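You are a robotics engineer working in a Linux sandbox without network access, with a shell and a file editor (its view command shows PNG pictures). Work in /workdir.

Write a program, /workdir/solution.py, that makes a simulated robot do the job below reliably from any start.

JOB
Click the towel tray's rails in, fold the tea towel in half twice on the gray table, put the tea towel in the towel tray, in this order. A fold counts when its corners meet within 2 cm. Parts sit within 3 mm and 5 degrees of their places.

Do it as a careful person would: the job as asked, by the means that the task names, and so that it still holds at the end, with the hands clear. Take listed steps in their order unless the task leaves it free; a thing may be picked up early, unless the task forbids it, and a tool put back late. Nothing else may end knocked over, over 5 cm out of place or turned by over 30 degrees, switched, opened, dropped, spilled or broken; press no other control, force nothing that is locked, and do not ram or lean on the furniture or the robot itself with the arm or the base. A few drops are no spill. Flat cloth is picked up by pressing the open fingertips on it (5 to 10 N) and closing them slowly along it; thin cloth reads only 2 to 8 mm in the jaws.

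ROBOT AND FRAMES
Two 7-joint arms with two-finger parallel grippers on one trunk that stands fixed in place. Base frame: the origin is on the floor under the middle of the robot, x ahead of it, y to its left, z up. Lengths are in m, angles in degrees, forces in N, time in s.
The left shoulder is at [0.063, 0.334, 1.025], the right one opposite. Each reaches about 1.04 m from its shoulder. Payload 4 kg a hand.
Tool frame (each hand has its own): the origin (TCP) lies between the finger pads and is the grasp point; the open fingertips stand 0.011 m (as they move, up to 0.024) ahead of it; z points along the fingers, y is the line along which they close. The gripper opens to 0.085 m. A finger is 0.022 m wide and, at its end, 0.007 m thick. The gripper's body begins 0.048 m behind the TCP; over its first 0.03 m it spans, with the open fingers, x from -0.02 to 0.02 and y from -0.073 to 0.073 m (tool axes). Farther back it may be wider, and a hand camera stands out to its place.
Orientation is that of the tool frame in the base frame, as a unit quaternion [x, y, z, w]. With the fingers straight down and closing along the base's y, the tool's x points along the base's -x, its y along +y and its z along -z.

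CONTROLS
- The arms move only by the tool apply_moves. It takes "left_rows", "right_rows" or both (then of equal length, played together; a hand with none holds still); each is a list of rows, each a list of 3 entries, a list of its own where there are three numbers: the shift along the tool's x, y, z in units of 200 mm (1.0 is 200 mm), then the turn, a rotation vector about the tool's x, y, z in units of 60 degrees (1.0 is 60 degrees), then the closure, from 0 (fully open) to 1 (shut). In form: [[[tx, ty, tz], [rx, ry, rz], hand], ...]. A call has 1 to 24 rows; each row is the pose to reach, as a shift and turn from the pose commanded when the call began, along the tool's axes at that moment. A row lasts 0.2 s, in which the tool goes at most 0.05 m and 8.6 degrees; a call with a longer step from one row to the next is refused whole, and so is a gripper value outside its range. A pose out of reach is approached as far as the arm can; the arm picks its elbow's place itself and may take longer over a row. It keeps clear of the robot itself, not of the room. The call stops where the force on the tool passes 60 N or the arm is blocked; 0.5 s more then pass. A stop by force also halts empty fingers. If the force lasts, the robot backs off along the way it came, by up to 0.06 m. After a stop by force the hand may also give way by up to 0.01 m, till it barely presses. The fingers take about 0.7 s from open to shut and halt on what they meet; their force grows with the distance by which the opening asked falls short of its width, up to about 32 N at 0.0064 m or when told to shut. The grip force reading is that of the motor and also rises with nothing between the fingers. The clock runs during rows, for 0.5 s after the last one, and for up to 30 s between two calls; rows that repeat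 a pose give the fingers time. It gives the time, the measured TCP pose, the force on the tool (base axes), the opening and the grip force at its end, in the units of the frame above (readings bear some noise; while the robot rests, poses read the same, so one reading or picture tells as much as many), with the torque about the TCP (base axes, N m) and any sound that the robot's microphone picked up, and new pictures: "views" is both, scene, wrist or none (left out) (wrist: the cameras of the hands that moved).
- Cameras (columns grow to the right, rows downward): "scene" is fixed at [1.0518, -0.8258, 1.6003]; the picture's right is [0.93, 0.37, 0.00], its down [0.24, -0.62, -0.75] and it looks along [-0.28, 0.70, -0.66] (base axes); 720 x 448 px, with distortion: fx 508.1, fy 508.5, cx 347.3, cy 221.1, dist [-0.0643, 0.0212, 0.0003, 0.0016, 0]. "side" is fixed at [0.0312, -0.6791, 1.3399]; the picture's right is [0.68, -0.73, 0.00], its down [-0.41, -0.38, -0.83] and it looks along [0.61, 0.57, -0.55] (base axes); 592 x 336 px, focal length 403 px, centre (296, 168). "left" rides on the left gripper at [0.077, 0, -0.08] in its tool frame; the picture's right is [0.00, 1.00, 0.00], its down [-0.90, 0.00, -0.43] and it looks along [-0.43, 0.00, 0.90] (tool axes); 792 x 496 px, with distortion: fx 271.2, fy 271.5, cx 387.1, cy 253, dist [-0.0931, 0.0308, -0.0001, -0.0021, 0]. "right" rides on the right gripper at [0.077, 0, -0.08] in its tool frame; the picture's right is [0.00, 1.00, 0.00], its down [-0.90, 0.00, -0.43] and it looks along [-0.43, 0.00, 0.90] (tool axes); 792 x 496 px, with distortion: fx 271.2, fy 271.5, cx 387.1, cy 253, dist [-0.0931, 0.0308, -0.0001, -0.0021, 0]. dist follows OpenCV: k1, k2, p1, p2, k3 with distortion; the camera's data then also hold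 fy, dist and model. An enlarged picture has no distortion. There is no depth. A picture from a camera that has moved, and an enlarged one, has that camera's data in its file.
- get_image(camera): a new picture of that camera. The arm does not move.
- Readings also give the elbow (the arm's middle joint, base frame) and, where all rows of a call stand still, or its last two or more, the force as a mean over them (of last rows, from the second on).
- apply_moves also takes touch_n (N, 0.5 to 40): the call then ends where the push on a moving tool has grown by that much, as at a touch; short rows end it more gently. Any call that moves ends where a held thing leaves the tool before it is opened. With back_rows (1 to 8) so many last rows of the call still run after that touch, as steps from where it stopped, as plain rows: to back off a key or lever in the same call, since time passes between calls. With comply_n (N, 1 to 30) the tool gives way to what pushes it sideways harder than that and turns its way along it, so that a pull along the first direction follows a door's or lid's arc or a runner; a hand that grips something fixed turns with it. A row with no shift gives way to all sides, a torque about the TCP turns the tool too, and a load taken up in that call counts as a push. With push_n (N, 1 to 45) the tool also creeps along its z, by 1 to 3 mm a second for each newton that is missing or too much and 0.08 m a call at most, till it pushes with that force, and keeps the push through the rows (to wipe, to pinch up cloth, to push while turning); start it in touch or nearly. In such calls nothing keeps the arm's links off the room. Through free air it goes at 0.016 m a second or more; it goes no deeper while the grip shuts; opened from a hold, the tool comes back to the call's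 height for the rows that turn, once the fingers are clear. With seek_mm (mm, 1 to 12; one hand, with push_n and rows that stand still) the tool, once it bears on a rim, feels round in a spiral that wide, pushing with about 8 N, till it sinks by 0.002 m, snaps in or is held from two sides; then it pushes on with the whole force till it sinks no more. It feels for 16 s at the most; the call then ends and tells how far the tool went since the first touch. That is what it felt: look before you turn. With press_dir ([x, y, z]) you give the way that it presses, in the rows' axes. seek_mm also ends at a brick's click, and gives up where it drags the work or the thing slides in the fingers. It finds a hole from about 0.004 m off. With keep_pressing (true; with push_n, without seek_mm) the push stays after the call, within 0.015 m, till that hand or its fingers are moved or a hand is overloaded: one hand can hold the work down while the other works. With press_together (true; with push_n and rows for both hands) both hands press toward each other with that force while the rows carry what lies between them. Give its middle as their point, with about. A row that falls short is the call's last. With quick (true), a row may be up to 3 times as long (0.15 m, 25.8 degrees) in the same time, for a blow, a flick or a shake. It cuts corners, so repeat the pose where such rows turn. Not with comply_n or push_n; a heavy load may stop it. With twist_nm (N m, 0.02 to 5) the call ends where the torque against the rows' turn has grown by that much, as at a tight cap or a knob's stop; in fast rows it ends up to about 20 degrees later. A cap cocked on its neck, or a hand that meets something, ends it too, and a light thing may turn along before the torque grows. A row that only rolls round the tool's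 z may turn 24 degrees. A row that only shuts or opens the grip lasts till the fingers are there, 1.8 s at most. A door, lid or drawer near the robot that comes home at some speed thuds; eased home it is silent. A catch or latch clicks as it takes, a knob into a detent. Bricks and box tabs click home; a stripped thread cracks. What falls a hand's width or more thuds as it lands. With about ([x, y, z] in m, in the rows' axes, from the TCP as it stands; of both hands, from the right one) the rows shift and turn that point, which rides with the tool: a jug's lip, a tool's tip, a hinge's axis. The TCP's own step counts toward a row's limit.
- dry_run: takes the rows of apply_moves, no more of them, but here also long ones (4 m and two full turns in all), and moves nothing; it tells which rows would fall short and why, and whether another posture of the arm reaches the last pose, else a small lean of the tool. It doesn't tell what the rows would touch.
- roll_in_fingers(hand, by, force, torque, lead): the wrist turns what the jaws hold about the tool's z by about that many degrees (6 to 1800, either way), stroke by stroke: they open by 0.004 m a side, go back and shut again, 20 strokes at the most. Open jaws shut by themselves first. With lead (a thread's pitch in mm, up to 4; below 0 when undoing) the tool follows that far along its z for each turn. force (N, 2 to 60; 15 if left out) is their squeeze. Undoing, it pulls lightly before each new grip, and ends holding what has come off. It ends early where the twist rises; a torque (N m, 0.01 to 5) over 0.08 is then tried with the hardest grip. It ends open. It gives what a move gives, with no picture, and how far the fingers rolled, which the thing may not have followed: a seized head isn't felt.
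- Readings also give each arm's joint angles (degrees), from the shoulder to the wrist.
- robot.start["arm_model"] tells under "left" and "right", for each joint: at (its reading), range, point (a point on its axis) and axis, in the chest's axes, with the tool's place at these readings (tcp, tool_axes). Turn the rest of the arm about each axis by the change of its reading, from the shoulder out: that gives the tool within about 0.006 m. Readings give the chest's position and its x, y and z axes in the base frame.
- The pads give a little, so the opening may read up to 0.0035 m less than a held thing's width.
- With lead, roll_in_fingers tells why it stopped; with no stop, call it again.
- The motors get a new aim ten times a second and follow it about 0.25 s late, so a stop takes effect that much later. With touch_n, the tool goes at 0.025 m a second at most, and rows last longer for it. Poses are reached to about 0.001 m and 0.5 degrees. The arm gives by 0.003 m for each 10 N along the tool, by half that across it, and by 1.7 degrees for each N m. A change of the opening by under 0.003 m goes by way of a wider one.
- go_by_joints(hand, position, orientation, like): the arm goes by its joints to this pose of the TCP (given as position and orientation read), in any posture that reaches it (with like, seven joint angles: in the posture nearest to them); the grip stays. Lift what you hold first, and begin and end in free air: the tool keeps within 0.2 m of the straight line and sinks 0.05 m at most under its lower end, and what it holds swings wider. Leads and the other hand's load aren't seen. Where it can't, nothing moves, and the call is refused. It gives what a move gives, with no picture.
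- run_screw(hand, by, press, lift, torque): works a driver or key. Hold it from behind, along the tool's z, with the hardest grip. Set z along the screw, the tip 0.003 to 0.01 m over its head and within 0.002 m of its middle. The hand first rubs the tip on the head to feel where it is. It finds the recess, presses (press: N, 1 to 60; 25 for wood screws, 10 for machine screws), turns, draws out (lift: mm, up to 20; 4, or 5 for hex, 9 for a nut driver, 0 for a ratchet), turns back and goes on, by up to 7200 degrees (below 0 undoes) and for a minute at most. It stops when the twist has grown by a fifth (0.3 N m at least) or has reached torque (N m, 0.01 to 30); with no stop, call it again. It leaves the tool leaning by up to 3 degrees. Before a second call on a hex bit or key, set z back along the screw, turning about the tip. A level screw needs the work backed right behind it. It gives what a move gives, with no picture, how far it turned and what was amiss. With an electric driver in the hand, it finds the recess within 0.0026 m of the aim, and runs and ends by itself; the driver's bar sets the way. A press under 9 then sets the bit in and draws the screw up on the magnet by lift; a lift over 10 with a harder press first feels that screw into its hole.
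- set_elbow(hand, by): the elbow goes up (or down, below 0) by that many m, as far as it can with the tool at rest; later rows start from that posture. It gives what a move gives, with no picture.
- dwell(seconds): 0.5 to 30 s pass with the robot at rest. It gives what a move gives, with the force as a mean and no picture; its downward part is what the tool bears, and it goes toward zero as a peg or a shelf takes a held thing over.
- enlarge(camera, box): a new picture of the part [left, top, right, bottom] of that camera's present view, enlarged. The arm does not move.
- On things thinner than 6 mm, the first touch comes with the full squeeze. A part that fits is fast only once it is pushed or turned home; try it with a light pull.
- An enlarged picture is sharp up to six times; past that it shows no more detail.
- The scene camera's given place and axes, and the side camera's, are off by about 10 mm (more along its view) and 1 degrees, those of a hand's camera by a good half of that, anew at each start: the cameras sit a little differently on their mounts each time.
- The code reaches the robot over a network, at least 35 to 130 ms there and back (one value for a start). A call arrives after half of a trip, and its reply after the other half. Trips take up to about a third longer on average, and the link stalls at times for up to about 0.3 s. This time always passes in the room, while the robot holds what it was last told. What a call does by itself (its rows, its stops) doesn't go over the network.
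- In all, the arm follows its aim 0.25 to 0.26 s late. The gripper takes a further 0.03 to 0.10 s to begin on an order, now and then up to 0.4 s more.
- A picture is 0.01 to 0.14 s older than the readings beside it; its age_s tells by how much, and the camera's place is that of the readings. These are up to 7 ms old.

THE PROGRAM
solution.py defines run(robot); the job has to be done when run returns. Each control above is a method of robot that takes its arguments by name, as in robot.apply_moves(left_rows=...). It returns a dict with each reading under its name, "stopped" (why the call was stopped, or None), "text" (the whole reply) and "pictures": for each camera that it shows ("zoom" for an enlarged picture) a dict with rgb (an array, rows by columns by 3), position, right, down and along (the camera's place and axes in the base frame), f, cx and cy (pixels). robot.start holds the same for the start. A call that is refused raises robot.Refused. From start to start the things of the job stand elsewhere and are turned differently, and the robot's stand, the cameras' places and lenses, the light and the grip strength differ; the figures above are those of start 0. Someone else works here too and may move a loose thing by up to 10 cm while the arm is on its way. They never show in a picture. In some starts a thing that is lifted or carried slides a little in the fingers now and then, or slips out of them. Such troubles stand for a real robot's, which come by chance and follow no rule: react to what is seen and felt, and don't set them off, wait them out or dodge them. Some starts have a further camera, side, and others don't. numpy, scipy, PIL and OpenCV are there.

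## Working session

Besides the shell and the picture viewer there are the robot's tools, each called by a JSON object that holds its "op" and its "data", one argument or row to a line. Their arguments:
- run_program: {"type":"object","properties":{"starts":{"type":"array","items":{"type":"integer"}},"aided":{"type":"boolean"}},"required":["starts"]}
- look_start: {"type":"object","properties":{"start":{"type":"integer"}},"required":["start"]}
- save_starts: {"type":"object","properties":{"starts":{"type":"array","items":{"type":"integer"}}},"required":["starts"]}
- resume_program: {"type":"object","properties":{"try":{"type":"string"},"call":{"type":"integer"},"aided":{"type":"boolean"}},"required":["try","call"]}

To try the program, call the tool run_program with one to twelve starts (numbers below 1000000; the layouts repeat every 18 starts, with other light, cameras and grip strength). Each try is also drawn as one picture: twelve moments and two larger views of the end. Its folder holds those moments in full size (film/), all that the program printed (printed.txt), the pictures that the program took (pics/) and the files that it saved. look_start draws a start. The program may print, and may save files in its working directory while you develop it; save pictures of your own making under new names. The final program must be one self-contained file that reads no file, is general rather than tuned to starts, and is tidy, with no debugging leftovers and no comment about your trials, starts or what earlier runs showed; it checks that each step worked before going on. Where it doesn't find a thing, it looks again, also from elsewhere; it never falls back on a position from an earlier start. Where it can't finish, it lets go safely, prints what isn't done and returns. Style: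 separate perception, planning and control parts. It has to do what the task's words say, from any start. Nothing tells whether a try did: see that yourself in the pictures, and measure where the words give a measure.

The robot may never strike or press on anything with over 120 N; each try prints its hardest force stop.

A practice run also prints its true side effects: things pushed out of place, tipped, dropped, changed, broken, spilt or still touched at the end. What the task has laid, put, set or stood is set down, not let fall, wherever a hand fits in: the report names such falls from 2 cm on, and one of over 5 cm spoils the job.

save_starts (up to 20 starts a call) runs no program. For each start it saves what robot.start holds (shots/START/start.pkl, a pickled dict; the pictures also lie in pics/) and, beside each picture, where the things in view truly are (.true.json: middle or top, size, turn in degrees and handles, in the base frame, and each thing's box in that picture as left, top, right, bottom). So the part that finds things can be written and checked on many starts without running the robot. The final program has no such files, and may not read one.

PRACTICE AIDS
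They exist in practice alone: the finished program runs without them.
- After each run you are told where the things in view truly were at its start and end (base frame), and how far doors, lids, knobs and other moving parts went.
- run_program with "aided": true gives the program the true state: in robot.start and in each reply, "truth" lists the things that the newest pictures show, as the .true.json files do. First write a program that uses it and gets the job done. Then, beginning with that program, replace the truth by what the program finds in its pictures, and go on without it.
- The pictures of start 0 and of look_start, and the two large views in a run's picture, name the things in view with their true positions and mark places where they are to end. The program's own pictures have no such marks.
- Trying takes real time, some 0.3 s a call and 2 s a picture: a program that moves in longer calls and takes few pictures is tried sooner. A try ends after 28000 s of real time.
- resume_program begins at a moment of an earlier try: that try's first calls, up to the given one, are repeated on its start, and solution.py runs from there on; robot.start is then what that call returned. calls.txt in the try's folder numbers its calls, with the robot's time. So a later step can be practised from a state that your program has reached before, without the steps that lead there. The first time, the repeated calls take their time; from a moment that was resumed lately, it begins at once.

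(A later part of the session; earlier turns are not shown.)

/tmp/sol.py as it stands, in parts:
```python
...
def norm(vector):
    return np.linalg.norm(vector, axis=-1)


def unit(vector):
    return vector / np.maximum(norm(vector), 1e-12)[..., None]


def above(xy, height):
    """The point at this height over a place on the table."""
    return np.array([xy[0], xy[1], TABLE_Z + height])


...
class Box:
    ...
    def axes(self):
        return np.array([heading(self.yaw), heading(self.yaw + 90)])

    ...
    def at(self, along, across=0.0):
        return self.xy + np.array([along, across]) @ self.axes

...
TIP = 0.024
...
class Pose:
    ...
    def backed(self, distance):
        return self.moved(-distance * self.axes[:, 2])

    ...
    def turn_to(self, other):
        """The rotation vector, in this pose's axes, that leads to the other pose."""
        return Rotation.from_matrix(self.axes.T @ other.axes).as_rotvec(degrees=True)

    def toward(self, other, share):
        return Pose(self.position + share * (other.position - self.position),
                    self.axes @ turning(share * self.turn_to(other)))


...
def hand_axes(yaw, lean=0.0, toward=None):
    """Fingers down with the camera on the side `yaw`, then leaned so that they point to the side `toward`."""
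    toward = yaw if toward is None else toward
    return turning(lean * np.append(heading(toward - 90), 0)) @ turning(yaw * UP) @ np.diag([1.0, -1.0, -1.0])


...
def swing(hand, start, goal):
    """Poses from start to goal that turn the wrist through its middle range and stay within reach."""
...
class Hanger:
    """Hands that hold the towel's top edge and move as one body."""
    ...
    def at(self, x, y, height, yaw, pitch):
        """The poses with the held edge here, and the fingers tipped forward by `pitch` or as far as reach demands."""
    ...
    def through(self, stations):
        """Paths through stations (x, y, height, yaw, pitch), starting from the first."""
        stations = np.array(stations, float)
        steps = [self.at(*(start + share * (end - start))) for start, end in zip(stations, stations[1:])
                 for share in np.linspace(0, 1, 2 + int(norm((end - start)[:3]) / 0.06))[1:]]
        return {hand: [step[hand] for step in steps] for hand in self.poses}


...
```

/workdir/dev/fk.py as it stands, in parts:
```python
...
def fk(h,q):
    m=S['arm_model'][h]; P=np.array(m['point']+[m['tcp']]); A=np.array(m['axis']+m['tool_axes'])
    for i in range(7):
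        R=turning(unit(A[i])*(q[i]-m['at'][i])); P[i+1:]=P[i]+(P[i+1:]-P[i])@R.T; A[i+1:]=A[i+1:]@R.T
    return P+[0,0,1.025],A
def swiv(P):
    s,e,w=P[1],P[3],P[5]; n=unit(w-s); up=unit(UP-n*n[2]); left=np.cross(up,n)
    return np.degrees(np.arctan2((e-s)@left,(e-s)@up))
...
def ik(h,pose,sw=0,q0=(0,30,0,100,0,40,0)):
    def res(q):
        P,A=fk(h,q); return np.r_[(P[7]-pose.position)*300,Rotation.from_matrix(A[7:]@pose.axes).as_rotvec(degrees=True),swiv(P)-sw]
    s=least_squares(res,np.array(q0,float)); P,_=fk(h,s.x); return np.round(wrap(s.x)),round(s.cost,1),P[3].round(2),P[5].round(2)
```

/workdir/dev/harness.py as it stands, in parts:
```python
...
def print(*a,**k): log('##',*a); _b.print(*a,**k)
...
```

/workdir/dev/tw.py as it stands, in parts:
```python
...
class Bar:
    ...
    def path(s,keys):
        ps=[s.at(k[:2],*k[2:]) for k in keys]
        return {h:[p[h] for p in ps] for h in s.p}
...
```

```bash
cd /workdir; ./show 067_start15 4 480; grep -v 'enlarge\|get_image\|^ \[' runs/067_start15/log.txt | tail -n +12 | sed 's/t=[0-9/]* //' | cut -c1-260
```

```text
10  L [0.5804,0.3307,1.0398] F[0.0,-0.3,-0.6] g0.0853 J[7,13,9,97,-3,44,3] 
11  L [0.5188,0.1281,0.8973] F[0.3,0.7,0.7] g0.0504 J[-30,42,-39,114,-53,28,134] | R [0.5195,-0.1059,0.8962] F[0.1,-0.2,1.5] g0.05 J[-17,37,-24,115,-70,35,145] ['the left upper arm leant on something, up to 25 N', 'stopped in row 17 (left hand): the arm was bl
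```

View /workdir/v/m.png

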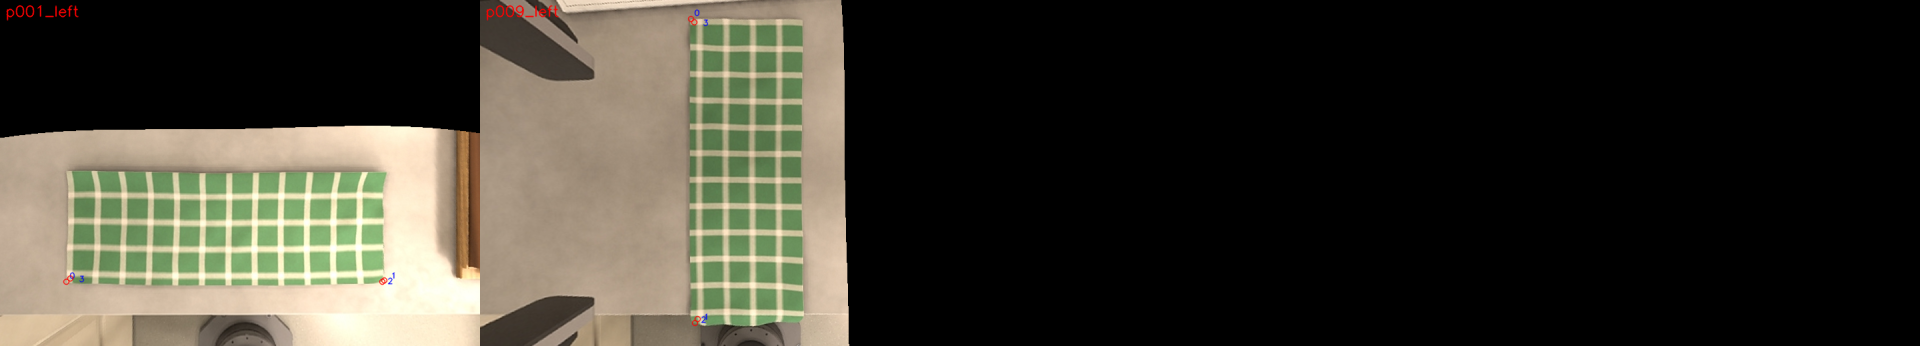

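```bash
cd /workdir && cat >> dev/fk.py <<'E'
def track(h,q,poses,w=1.0,gain=0.0,home=None):
    q=np.array(q,float); out=[]
    for p in poses:
        for _ in range(60):
            P,A=fk(h,q); e=np.r_[p.position-P[7],Rotation.from_matrix(p.axes@A[7:]).as_rotvec()]
            if norm(e)<1e-4: break
            J=np.array([np.r_[np.cross(A[i],P[7]-P[i]),A[i]] for i in range(7)]).T
            d=np.linalg.pinv(J)@e; q+=np.degrees(d*min(1,0.05/np.abs(d).max()))
        out.append(q.copy())
    return out
def fine(start,poses,step=0.02):
    out=[]
    for p in poses:
        n=int(max(norm(p.position-start.position)/step,norm(start.turn_to(p))/5))+1
        out+=[start.toward(p,(i+1)/n) for i in range(n)]; start=p
    return out
def pose_of(h,q):
    P,A=fk(h,q); return Pose(P[7],Rotation.from_matrix(A[7:].T).as_matrix())
def two_jaws(x,y,skew=55,half=0.058,flip=False):
    return Hanger({hand:Pose(above((x,y+s*half),0),hand_axes(-s*90,skew)).backed(TIP) for hand,s in (('left',1),('right',-1))},above((x,y),0),90)
E
python - <<'E'
import sys; sys.path.insert(0,'dev')
from fk import *
x=0.484;y=0.02
hg=two_jaws(x,y); g=hg.at(x+0.03,y,0.12,90,15)
for h,q in (('left',[7,13,9,97,-3,44,3]),('right',[5,15,23,96,-16,47,25])):
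    s=pose_of(h,q); Q=track(h,q,fine(s,swing(h,s,g[h])))
    for q in Q[-4:]: print(h,q.round(),fk(h,q)[0][7].round(3),fk(h,q)[0][3].round(2))
E
grep -m3 ' R \[' runs/065_start15/log.txt | cut -c1-140;  grep ' R \[' runs/067_start15/log.txt | tail -2 | cut -c1-220
```

```text
left [-34.  45. -45. 114. -50.  25. 133.] [0.52  0.127 0.895] [0.3  0.5  1.32]
left [-35.  49. -47. 114. -50.  24. 138.] [0.517 0.117 0.888] [0.31 0.52 1.3 ]
left [-35.  53. -49. 114. -49.  23. 143.] [0.514 0.107 0.881] [0.33 0.53 1.28]
left [-36.  56. -50. 114. -48.  22. 147.] [0.51  0.098 0.873] [0.34 0.54 1.26]
right [-18.  39. -24. 115. -71.  36. 148.] [ 0.519 -0.103  0.894] [ 0.31 -0.41  1.36]
right [-18.  41. -26. 115. -73.  35. 154.] [ 0.516 -0.088  0.887] [ 0.32 -0.42  1.34]
right [-18.  44. -28. 115. -75.  35. 161.] [ 0.513 -0.073  0.88 ] [ 0.34 -0.43  1.33]
right [-18.  47. -30. 114. -77.  34. 167.] [ 0.51  -0.058  0.873] [ 0.35 -0.43  1.31]
6 t=714/82  R [0.507,0.0544,0.8779] F[0.7,0.2,0.2] g0.0501 J[-7,48,-46,109,-55,5,131] 
7 t=718/90  R [0.4647,0.0576,0.7598] F[0.0,-0.1,0.0] g0.0501 J[5,105,-32,117,45,-104,148] 
8 t=719/94  R [0.4654,0.0572,0.7609] F[-0.5,-0.2,-0.3] g0.0501 J[5,105,-32,118,45,-103,148] 
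8 t=692/40  L [0.6808,0.0915,1.014] F[-0.3,0.1,-0.1] g0.0853 J[17,57,-9,20,4,101,68] | R [0.5792,-0.4191,1.0403] F[-0.2,-0.3,-0.1] g0.0846 J[3,14,20,96,-16,46,24] 
11 t=701/47  L [0.5188,0.1281,0.8973] F[0.3,0.7,0.7] g0.0504 J[-30,42,-39,114,-53,28,134] | R [0.5195,-0.1059,0.8962] F[0.1,-0.2,1.5] g0.05 J[-17,37,-24,115,-70,35,145] ['the left upper arm leant on something, up to 25 N
```

```bash
cd /workdir && cat > dev/p_e6.py <<'E'
import sys; sys.path.insert(0,'dev')
from fk import *
x=0.484
for y,wall in ((-0.03,0.5),(0.07,0.6)):
 for skew in (55,):
  hg=two_jaws(x,y,skew)
  st=[(x - 0.03, y, 0.08, 90, 80),(x - 0.03, y, -0.03, 90, 88),(x , y, -0.03, 90, 88),(x, y, -0.002, 90, 88),(x-0.015,y,0.04,90,65),(x-0.035,y,0.10,90,25),(0.40,y,0.15,90,0),(0.42,y,0.2,90,0),(0.52,y,0.21,90,0),(0.68,y,0.16,90,0),(0.75,y,0.016,90,0)]
  for h,sws in (('left',(5,15)),('right',(-20,))):
   for sw in sws:
    for q0 in ((0,100,0,118,-60,-100,-20),(0,100,0,118,-120,100,-20)) if h=='left' else ((0,100,0,118,60,-100,140),):
        p0=hg.at(*st[0])[h]; q,c,_,_=ik(h,p0,sw,q0)
        print(y,h,sw,q,c)
        Q=np.array(track(h,q,fine(p0,hg.through(st)[h]))); E=np.array([fk(h,q)[0][3] for q in Q])
        print('    min',Q.min(0).round(),'max',Q.max(0).round(),'wall room',(wall-E[::8,1]).round(2) if h=='left' else E[::8,1].round(2))
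E
python dev/p_e6.py
```

```text
-0.03 left 5 [   6.   83.   -2.  139.   54. -111.  118.] 0.0
    min [  -5.   28.  -13.   38.   49. -115.  -68.] max [  7. 100.  -1. 139. 124. -46. 122.] wall room [0.21 0.21 0.19 0.15 0.15 0.16 0.17 0.17]
-0.03 left 5 [   6.   83.   -2.  140. -126.  111.  -62.] 0.0
    min [  -5.   28.  -13.   39. -131.   46. -248.] max [  7. 100.  -1. 139. -56. 115. -58.] wall room [0.21 0.21 0.19 0.15 0.15 0.16 0.17 0.17]
-0.03 left 15 [  -2.   84.  -10.  139.   55. -103.  124.] 0.0
    min [ -18.   31.  -32.   38.   48. -106.  -70.] max [ -1. 101.  -7. 139. 135. -33. 128.] wall room [0.15 0.15 0.14 0.09 0.1  0.11 0.13 0.15]
-0.03 left 15 [  -2.   84.  -10.  139. -125.  103.  -56.] 0.0
    min [ -18.   31.  -32.   38. -132.   33. -250.] max [ -1. 101.  -7. 139. -45. 106. -52.] wall room [0.15 0.15 0.14 0.09 0.1  0.11 0.13 0.15]
-0.03 right -20 [-22.  84. -13. 139.  68. -87. 128.] 0.0
    min [-27.  30. -30.  38.  59. -90. -68.] max [ -6. 101. -10. 139. 135. -36. 132.] wall room [-0.49 -0.48 -0.48 -0.48 -0.42 -0.41 -0.4  -0.38]
0.07 left 5 [-21.  80.  -2. 139.  75. -92. 120.] 0.0
    min [-22.  28.  -4.  37.  69. -96. -63.] max [ -5.  99.   3. 138. 122. -56. 127.] wall room [0.11 0.12 0.14 0.19 0.23 0.23 0.23 0.23]
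0.07 left 5 [ -21.   80.   -2.  139. -105.   92.  -60.] 0.0
    min [ -22.   28.   -4.   37. -111.   56. -243.] max [ -5.  99.   3. 138. -58.  96. -52.] wall room [0.11 0.12 0.14 0.19 0.23 0.23 0.23 0.23]
0.07 left 15 [-29.  81. -10. 138.  74. -83. 122.] 0.0
    min [-29.  29. -17.  37.  69. -87. -65.] max [ -7. 100.  -5. 137. 129. -47. 129.] wall room [0.06 0.07 0.09 0.14 0.19 0.2  0.2  0.21]
0.07 left 15 [ -29.   81.  -10.  139. -106.   83.  -57.] 0.0
    min [ -29.   29.  -17.   37. -111.   47. -245.] max [ -7. 100.  -6. 137. -51.  86. -51.] wall room [0.06 0.07 0.09 0.13 0.19 0.2  0.2  0.21]
0.07 right -20 [   5.   82.  -14.  138.   46. -103.  120.] 0.0
    min [ -35.   50. -100.   36.   40. -109.    4.] max [  7. 100.  -9. 137.  81.  67. 126.] wall room [-0.3  -0.29 -0.33 -0.4  -0.57 -0.55 -0.47 -0.41]
```

```bash
cd /workdir && cat > dev/p_e6.py <<'E'
import sys; sys.path.insert(0,'dev')
from fk import *
x=0.484
def nearest(h,p,like):
    return min((ik(h,p,sw,like)[0] for sw in range(-50,50,4)),key=lambda q:norm(q-like))
for y,wall in ((0.01,0.5),(0.07,0.6)):
  hg=two_jaws(x,y,55)
  st=[(x - 0.02, y, 0.07, 90, 85),(x - 0.03, y, -0.03, 90, 85),(x , y, -0.03, 90, 85),(x, y, -0.002, 90, 85),(x-0.015,y,0.04,90,55),(x-0.035,y,0.10,90,20),(0.41,y,0.16,90,0),(0.43,y,0.2,90,0),(0.52,y,0.21,90,0),(0.68,y,0.16,90,0),(0.75,y,0.016,90,0)]
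  for h,like,park in (('left',[-5,82,0,138,62,-103,118],[7,13,9,97,-3,44,3]),('right',[-5,82,-12,138,55,-100,122],[3,14,20,96,-16,46,24])):
        p0=hg.at(*st[0])[h]; q=nearest(h,p0,like)
        print(y,h,q,swiv(fk(h,q)[0]).round())
        T=np.array([fk(h,u)[0][7] for u in np.linspace(park,q,11)]); d=unit(T[-1]-T[0]); print('   dev',norm(np.cross(T-T[0],d)).max().round(2),T[[2,4,6,8]].round(2).tolist())
        Q=np.array(track(h,q,fine(p0,hg.through(st)[h]))); E=np.array([fk(h,q)[0][3] for q in Q])
        print('    min',Q.min(0).round(),'max',Q.max(0).round(),'wall room',(wall-E[::8,1]).round(2) if h=='left' else E[::8,1].round(2))
E
python dev/p_e6.py; grep -h 'go_by' runs/061_start0/calls.txt
```

```text
0.01 left [  -3.   85.    0.  136.   63. -108.  121.] 2.0
   dev 0.22 [[0.66, 0.36, 0.93], [0.68, 0.32, 0.82], [0.63, 0.22, 0.74], [0.52, 0.12, 0.73]]
    min [  -5.   28.   -4.   39.   57. -109.  -65.] max [ -0.  99.   3. 138. 120. -53. 123.] wall room [0.14 0.14 0.14 0.14 0.15 0.16 0.16 0.16]
0.01 right [  -7.   86.   -9.  136.   61. -101.  126.] -15.0
   dev 0.25 [[0.64, -0.46, 0.92], [0.67, -0.41, 0.81], [0.63, -0.28, 0.71], [0.53, -0.13, 0.71]]
    min [ -17.   31.  -26.   38.   53. -102.  -69.] max [ -2. 100.  -7. 137. 132. -38. 127.] wall room [-0.38 -0.38 -0.39 -0.42 -0.39 -0.38 -0.37]
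0.07 left [ -13.   83.    6.  135.   74. -105.  120.] -6.0
   dev 0.23 [[0.66, 0.4, 0.94], [0.68, 0.38, 0.83], [0.63, 0.3, 0.74], [0.53, 0.19, 0.73]]
    min [ -13.   29.    4.   37.   69. -106.  -62.] max [  1.  98.  15. 136. 116. -65. 122.] wall room [0.17 0.17 0.2  0.24 0.27 0.27 0.26 0.25]
0.07 right [   3.   86.  -15.  134.   49. -102.  125.] -22.0
   dev 0.24 [[0.65, -0.42, 0.93], [0.68, -0.35, 0.81], [0.64, -0.21, 0.73], [0.54, -0.07, 0.73]]
    min [ -35.   54.  -95.   36.   40. -104.   21.] max [  4. 100. -12. 136.  66.  65. 126.] wall room [-0.31 -0.31 -0.35 -0.44 -0.57 -0.53 -0.47]
1 8.4 s go_by_joints
2 15.4 s go_by_joints
182 353.7 s go_by_joints
440 947.6 s go_by_joints
```

```bash
cd /workdir && cat > dev/p_e6.py <<'E'
import sys; sys.path.insert(0,'dev')
from fk import *
x=0.484
def nearest(h,p,like):
    return min((ik(h,p,sw,like)[0] for sw in range(-50,50,4)),key=lambda q:norm(q-like))
for y,wall in ((0.01,0.5),(0.07,0.6)):
  hg=two_jaws(x,y,55)
  st=[(x+0.2,y,0.3,90,85),(x - 0.025, y, 0.07, 90, 85),(x - 0.03, y, -0.03, 90, 85),(x , y, -0.03, 90, 85),(x, y, -0.002, 90, 85),(x-0.015,y,0.04,90,55),(x-0.035,y,0.10,90,20),(0.41,y,0.16,90,0),(0.43,y,0.2,90,0),(0.52,y,0.21,90,0),(0.68,y,0.16,90,0),(0.75,y,0.016,90,0)]
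  for h,like,park in (('left',[0,38,0,108,65,-75,50],[7,13,9,97,-3,44,3]),('right',[-3,38,-8,108,58,-70,55],[3,14,20,96,-16,46,24])):
        p0=hg.at(*st[0])[h]; q=nearest(h,p0,like)
        print(y,h,q,swiv(fk(h,q)[0]).round())
        T=np.array([fk(h,u)[0][7] for u in np.linspace(park,q,11)]); d=unit(T[-1]-T[0]); print('   dev',norm(np.cross(T-T[0],d)).max().round(2),T[[2,4,6,8]].round(2).tolist())
        Q=np.array(track(h,q,fine(p0,hg.through(st)[h]))); E=np.array([fk(h,q)[0][3] for q in Q])
        print('    min',Q.min(0).round(),'max',Q.max(0).round(),'wall room',(wall-E[::8,1]).round(2) if h=='left' else E[::8,1].round(2))
E
python dev/p_e6.py
```

```text
0.01 left [  1.  43.   4. 109.  60. -75.  60.] -2.0
   dev 0.16 [[0.68, 0.36, 1.04], [0.75, 0.34, 1.05], [0.78, 0.27, 1.05], [0.75, 0.17, 1.04]]
    min [  -1.   28.    2.   39.   57. -113.  -64.] max [  2.  99.   7. 138. 116. -57. 121.] wall room [0.17 0.17 0.17 0.17 0.16 0.16 0.17 0.17 0.18 0.17]
0.01 right [ -0.  43.  -2. 109.  59. -70.  63.] -2.0
   dev 0.17 [[0.66, -0.46, 1.04], [0.74, -0.43, 1.04], [0.78, -0.33, 1.03], [0.76, -0.19, 1.03]]
    min [  -5.   29.   -9.   39.   54. -111.  -66.] max [  1.  99.  -0. 138. 122. -49. 122.] wall room [-0.34 -0.34 -0.33 -0.33 -0.34 -0.35 -0.35 -0.34 -0.33 -0.33]
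0.07 left [ -7.  43.   4. 108.  68. -78.  58.] -2.0
   dev 0.18 [[0.68, 0.38, 1.05], [0.75, 0.38, 1.06], [0.78, 0.31, 1.05], [0.75, 0.22, 1.04]]
    min [ -13.   29.    4.   37.   66. -106.  -62.] max [  1.  98.  15. 136. 116. -65. 122.] wall room [0.23 0.21 0.17 0.17 0.19 0.23 0.26 0.27 0.26 0.25]
0.07 right [  4.  44.  -7. 108.  52. -64.  67.] -6.0
   dev 0.16 [[0.66, -0.43, 1.03], [0.74, -0.39, 1.02], [0.78, -0.28, 1.02], [0.76, -0.14, 1.02]]
    min [ -12.   32.  -32.   37.   42. -113.  -72.] max [ 12.  98.  -5. 136. 133. -32. 119.] wall room [-0.31 -0.3  -0.26 -0.25 -0.28 -0.34 -0.38 -0.36 -0.34 -0.32]
```

```bash
cd /workdir && ls && ls src dev && wc -l src/*.py && cat dev/t_e6.py
```

```text
dev
ends
last
lg
log.txt
mk
mkt
mont.py
pick
pics
runs
shots
show
solution.py
src
src_v1
start0
trs
tws
v
dev:
base0.py
cam0.py
ed.py
fk.py
harness.py
layouts.py
lib.py
mirror.py
mo.py
p_e6.py
sheets.py
surveys.py
t_all.py
t_diag.py
t_e6.py
t_eg.py
t_f2.py
t_f2b.py
t_lay.py
t_one.py
t_pin.py
t_rails.py
t_trace.py
t_tray.py
tw.py

src:
00_head.py
10_geom.py
20_view.py
22_parts.py
24_towel.py
40_plan.py
42_plan_towel.py
60_ctl.py
70_bench.py
72_rails.py
74_towel.py
90_run.py
   16 src/00_head.py
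   73 src/10_geom.py
  130 src/20_view.py
  291 src/22_parts.py
  103 src/24_towel.py
  276 src/40_plan.py
  203 src/42_plan_towel.py
  138 src/60_ctl.py
  184 src/70_bench.py
  283 src/72_rails.py
  239 src/74_towel.py
   12 src/90_run.py
 1948 total
def turn_strip(h,sheet,goal,turn=-90):
    arms=h.arms; c=sheet.corners.mean(axis=0); yaw=angle_of(sheet.corners[[0,3]].sum(0)-sheet.corners[[1,2]].sum(0)); turn=-yaw
    places={'left':(c+0.15*heading(yaw),hand_axes(yaw-30,24)),'right':(c-0.175*heading(yaw),hand_axes(yaw-45,12,yaw+45))}
    h.bench.come_down(places,0.0,0.008)
    arms.press_along({hand:[(arms.aim[hand],0.0)]*4 for hand in HANDS},5)
    pivot=c.copy()
    for k in range(2):
        step=(goal-c)/2
        tr={}
        for hand in HANDS:
            a=arms.aim[hand]; tr[hand]=[]
            for s in np.linspace(0,1,20)[1:]:
                R=turning(s*turn/2*UP); tr[hand].append((Pose(above(pivot+s*step,0)+R@(a.position-above(pivot,0)),R@a.axes),0.0))
        log('clear',clearance({hand:tr[hand][-1][0] for hand in HANDS}),[within_reach(hand,tr[hand][-1][0]) for hand in HANDS])
        arms.press_along(tr,5); pivot=pivot+step
    arms.rise(HANDS)
def long_look(h,y):
    h.bench.travel({'left':camera_over(np.array([0.68,y]),0.36,hand_axes(-90,4)),'right':parking_pose('right')},opening=FULL_OPENING,rest=3)
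    s=find_towel(h.arms.look('left')); log(s.corners); return s
def snap(robot,tag,at,half=0.2,cams=('scene','side')):
    for c in cams: zoom(robot,c,at,half)
    c=corners(robot); _b.print(tag,'max',int(1000*max(norm(p-q) for p in c for q in c)),np.round(c*1000).astype(int).tolist(),[_ARMS[0].gap(h) for h in HANDS])
def two_jaws(x,y,skew=55,half=0.058):
    return Hanger({hand:Pose(above((x,y+s*half),0),hand_axes(-s*90,skew)).backed(TIP) for hand,s in (('left',1),('right',-1))},above((x,y),0),90)
def take_end(robot,h,y):
    arms,bench=h.arms,h.bench; opening=0.05; x=bench.table.front-0.012
    hanger=two_jaws(x,y)
    st=[(x + 0.03, y, 0.12, 90, 15), (x - 0.02, y, 0.07, 90, 50), (x - 0.03, y, 0.02, 90, 80),(x - 0.03, y, -0.03, 90, 92),(x , y, -0.03, 90, 92),(x, y, -0.002, 90, 92)]
    bench.travel(hanger.at(*st[0]),opening=opening)
    for a,b in zip(st,st[1:]):
        bench.mind_the_wall(HANDS)
        arms.move({hand:[on_lower_pad(p,opening) for p in w] for hand,w in hanger.through([a,b]).items()},step=0.015)
        log('elbow',arms.reading['left_elbow'],arms.elbow_swing('left'))
    snap(robot,'shelf',[0.49,y,0.74],0.13,('scene',))
    arms.play({hand:[(on_lower_pad(p, width), width) for width in np.linspace(opening, 0, 8)] for hand,p in hanger.at(*st[-1]).items()})
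    snap(robot,'closed',[0.49,y,0.74],0.13,('scene',))
    return hanger,st[-1]
def carry_over(robot,h,hanger,s0,D=0.018):
    arms,bench=h.arms,h.bench; x,y=s0[:2]
    up=[s0,(x-0.015,y,0.04,90,65),(x-0.035,y,0.10,90,25),(0.40,y,0.15,90,0),(0.42,y,0.2,90,0),(0.52,y,0.21,90,0)]
    arms.move(hanger.through(up),step=0.015,rest=3)
    log('elbow',arms.reading['left_elbow'],arms.elbow_swing('left'))
    snap(robot,'up',[0.58,y,0.82],0.25,('scene',)); arms.look('left'); arms.look('right')
    c=corners(robot)[[0,3]].mean(0); X=c[0]; y=c[1]-0.084; xc=X-0.238; R=0.238-D-0.004
    arc=[up[-1]]+[(xc+R*np.cos(a),y,0.014+(R-0.014)*np.sin(a),90,0) for a in np.radians([75,60,45,30])]
    arms.move(hanger.through(arc),step=0.012,rest=1)
    snap(robot,'mid',[0.62,y,0.8],0.2,('scene',))
    arc=[arc[-1]]+[(xc+R*np.cos(a),y,0.016+(R-0.014)*np.sin(a),90,0) for a in np.radians([15,0])]
    arms.move(hanger.through(arc),step=0.012,rest=1)
    snap(robot,'down',[0.66,y,0.76],0.2,('scene',))
    arms.grip(HANDS, 0.028, rows=4)
    snap(robot,'open',[0.66,y,0.76],0.2,('scene',))
    arms.withdraw({hand: arms.aim[hand].backed(0.06).moved([0.01, 0, 0.0]) for hand in HANDS})
    h.look(np.array([0.66,y]),0.33)
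    snap(robot,'free',[0.66,y,0.76],0.2,())
```

```bash
cd /workdir && cat src/00_head.py src/10_geom.py src/60_ctl.py
```

```text
"""Assemble the towel tray, fold the tea towel twice and lay it in the tray.

The file has four parts: perception (pictures to poses), planning (poses to grasps and paths),
control (paths to robot calls) and the job itself, which checks each step before the next.
Lengths are in metres, angles in degrees and forces in newtons, in the robot's base frame.
"""
import itertools
from contextlib import suppress
from dataclasses import dataclass, replace

import cv2
import numpy as np
from scipy import ndimage
from scipy.optimize import least_squares
from scipy.spatial.transform import Rotation

# Dimensions of the things.
TABLE_Z = 0.74
RAIL_THICKNESS, RAIL_HEIGHT = 0.012, 0.034
SHORT, LONG = 0.20, 0.28
TRAY_HALF = np.array([0.16, 0.135])
TRAY_FLOOR, TRAY_RIM = 0.009, 0.015
SLOT_INSET, SLOT_WALL = 0.009, 0.0036
TOWEL = np.array([0.476, 0.336])
STRIPE = 0.011

UP = np.array([0.0, 0.0, 1.0])


def heading(angle):
    """The level unit vector that points at this angle."""
    return np.array([np.cos(np.radians(angle)), np.sin(np.radians(angle))])


def angle_of(vector):
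    return np.degrees(np.arctan2(vector[1], vector[0]))


def wrap(angle, period=360.0):
    return (angle + period / 2) % period - period / 2


def norm(vector):
    return np.linalg.norm(vector, axis=-1)


def unit(vector):
    return vector / np.maximum(norm(vector), 1e-12)[..., None]


def above(xy, height):
    """The point at this height over a place on the table."""
    return np.array([xy[0], xy[1], TABLE_Z + height])


@dataclass(frozen=True)
class Box:
    """A box: its middle and heading, half sizes, heights over the table, and how steeply it climbs ahead."""
    xy: np.ndarray
    yaw: float
    half: np.ndarray
    foot: float
    top: float
    slope: float = 0.0

    @property
    def axes(self):
        return np.array([heading(self.yaw), heading(self.yaw + 90)])

    @property
    def length(self):
        return 2 * self.half[0]

    @property
    def centre(self):
        return above(self.xy, (self.foot + self.top) / 2)

    def at(self, along, across=0.0):
        return self.xy + np.array([along, across]) @ self.axes

    def distance(self, points):
        """Signed level distance from points to the footprint."""
        excess = np.abs((np.asarray(points)[..., :2] - self.xy) @ self.axes.T) - self.half
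        return norm(np.maximum(excess, 0)) + np.minimum(excess.max(axis=-1), 0)

    def shifted(self, step):
        return replace(self, xy=self.xy + step[:2], yaw=self.yaw + step[2])


# ---------------------------------------------------------------------------------------------
# Control
# ---------------------------------------------------------------------------------------------

class Trouble(Exception):
    """A step did not work out."""


class Arms:
    """Moves the hands through poses given in the base frame, and reads their senses."""

    ROWS_PER_CALL = 24
    ROW_TURN = 8.0
    RELAXED_JOINTS = {"left": [30, 15, 30, 100, 0, 40, 0], "right": [0, 15, 0, 100, 0, 40, 0]}

    def __init__(self, robot):
        self.robot = robot
        self.reading = robot.start
        self.aim = {hand: self.pose(hand) for hand in HANDS}
        self.opening = {hand: 0.0 if self.reading[f"{hand}_gripper_force"] > 5 else self.gap(hand) for hand in HANDS}
        self.mount_error = {hand: np.zeros(6) for hand in HANDS}
        self.clicks = 0

    def pose(self, hand):
        return Pose(np.array(self.reading[f"{hand}_position"], float),
                    Rotation.from_quat(self.reading[f"{hand}_orientation"]).as_matrix())

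    def gap(self, hand):
        return self.reading[f"{hand}_finger_gap"]

    def force(self, hand):
        return np.array(self.reading[f"{hand}_force"], float)

    def elbow_swing(self, hand):
        return elbow_swing(hand, self.pose(hand), np.array(self.reading[f"{hand}_elbow"], float))

    def wound_up(self, hand):
        return np.abs(np.subtract(self.reading[f"{hand}_joint angles"], self.RELAXED_JOINTS[hand])[::2]).max() > 30

    def _call(self, control, **arguments):
        try:
            reply = getattr(self.robot, control)(**arguments)
        except self.robot.Refused as refusal:
            raise Trouble(f"the robot refused a call ({refusal})") from refusal
        self.clicks += "snap" in reply["text"]
        return reply

    def look(self, camera):
        picture = self._call("get_image", camera=camera)["pictures"][camera]
        return View(picture, self.gap(camera), self.mount_error[camera]) if camera in HANDS else View(picture)

    def unwind(self, hand, pose):
        """Go to a pose in the posture that leaves all joints the most room."""
        self.reading = self._call(
            "go_by_joints", hand=hand, position=pose.position.tolist(),
            orientation=Rotation.from_matrix(pose.axes).as_quat().tolist(), like=self.RELAXED_JOINTS[hand])
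        self.aim[hand] = self.pose(hand)

    def raise_elbow(self, hand):
        self.reading = self._call("set_elbow", hand=hand, by=0.2)

    def play(self, tracks, **options):
        """Run (pose, opening) rows for one or both hands. Tells whether they all ran to their end."""
        for first in range(0, len(next(iter(tracks.values()))), self.ROWS_PER_CALL):
            parts = {hand: track[first:first + self.ROWS_PER_CALL] for hand, track in tracks.items()}
            rows = {f"{hand}_rows": [self._row(hand, *step) for step in part] for hand, part in parts.items()}
            self.reading = self._call("apply_moves", **rows, **options)
            cut_short = bool(self.reading["stopped"]) or "out of reach" in self.reading["text"]
            for hand, part in parts.items():
                self.aim[hand], self.opening[hand] = part[-1]
                if cut_short or "push_n" in options or "comply_n" in options:
                    self.aim[hand] = self._aim_under_load(hand)
            if cut_short:
                return False
        return True

    def _row(self, hand, pose, opening):
        aim = self.aim[hand]
        return [((pose.position - aim.position) @ aim.axes / 0.2).tolist(), (aim.turn_to(pose) / 60).tolist(),
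                float(np.clip(1 - opening / FULL_OPENING, 0, 1))]

    def _aim_under_load(self, hand):
        """The commanded pose, told from the measured one and from how far the arm gives way."""
        pose, force = self.pose(hand), self.force(hand)
        return pose.moved(-pose.axes @ (force @ pose.axes * [1.5e-4, 1.5e-4, 3e-4])) if norm(force) > 2.5 else pose

    def try_move(self, paths, step=0.04, opening=None, rest=0, **options):
        """Lead the hands through their lists of poses in step, and hold still for `rest` rows."""
        tracks = {hand: [] for hand in paths}
        last = {hand: self.aim[hand] for hand in paths}
        for goals in zip(*paths.values()):
            count = max(max(norm(goal.position - last[hand].position) / step,
                            norm(last[hand].turn_to(goal)) / self.ROW_TURN) for hand, goal in zip(paths, goals))
            count = max(1, int(np.ceil(count)))
            for hand, goal in zip(paths, goals):
                width = self.opening[hand] if opening is None else opening
                tracks[hand] += [(last[hand].toward(goal, (row + 1) / count), width) for row in range(count)]
                last[hand] = goal
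        return self.play({hand: track + track[-1:] * rest for hand, track in tracks.items()}, **options)

    def move(self, paths, **options):
        if not self.try_move(paths, **options):
            raise Trouble(self.reading["stopped"] or "a pose was out of reach")

    def place(self, hand, *poses, **options):
        """Move one hand and take out what it misses its last pose by."""
        self.move({hand: poses}, rest=2, **options)
        for _ in range(2):
            self.aim[hand] = self.pose(hand)
            if norm(self.aim[hand].position - poses[-1].position) < 0.0004 \
                    and norm(self.aim[hand].turn_to(poses[-1])) < 0.15:
                break
            self.move({hand: poses[-1:]}, rest=1)

    def grip(self, hands, opening, rows=1, rest=0, **options):
        """Take the fingers to this opening, spread over so many rows."""
        return self.play({hand: [(self.aim[hand], width) for width in
                                 [*np.linspace(self.opening[hand], opening, rows + 1)[1:], *[opening] * rest]]
                          for hand in hands}, **options)

    def press_along(self, tracks, force, **options):
        """Run rows while pushing down with this force."""
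        down = unit(sum(-UP @ self.aim[hand].axes for hand in tracks))
        return self.play(tracks, push_n=force, press_dir=down.tolist(), **options)

    def press(self, hand, force, rows, **options):
        return self.press_along({hand: [(self.aim[hand], self.opening[hand])] * rows}, force, **options)

    def withdraw(self, goals):
        """Take empty hands out of the work. Cloth that slides off the fingers halts them on the way."""
        paths = {hand: [drawn_in(hand, goal)] for hand, goal in goals.items()}
        if not self.try_move(paths, step=0.02):
            self.move(paths, step=0.02)

    def rise(self, hands, height=0.05):
        self.withdraw({hand: self.aim[hand].raised(height) for hand in hands})
```

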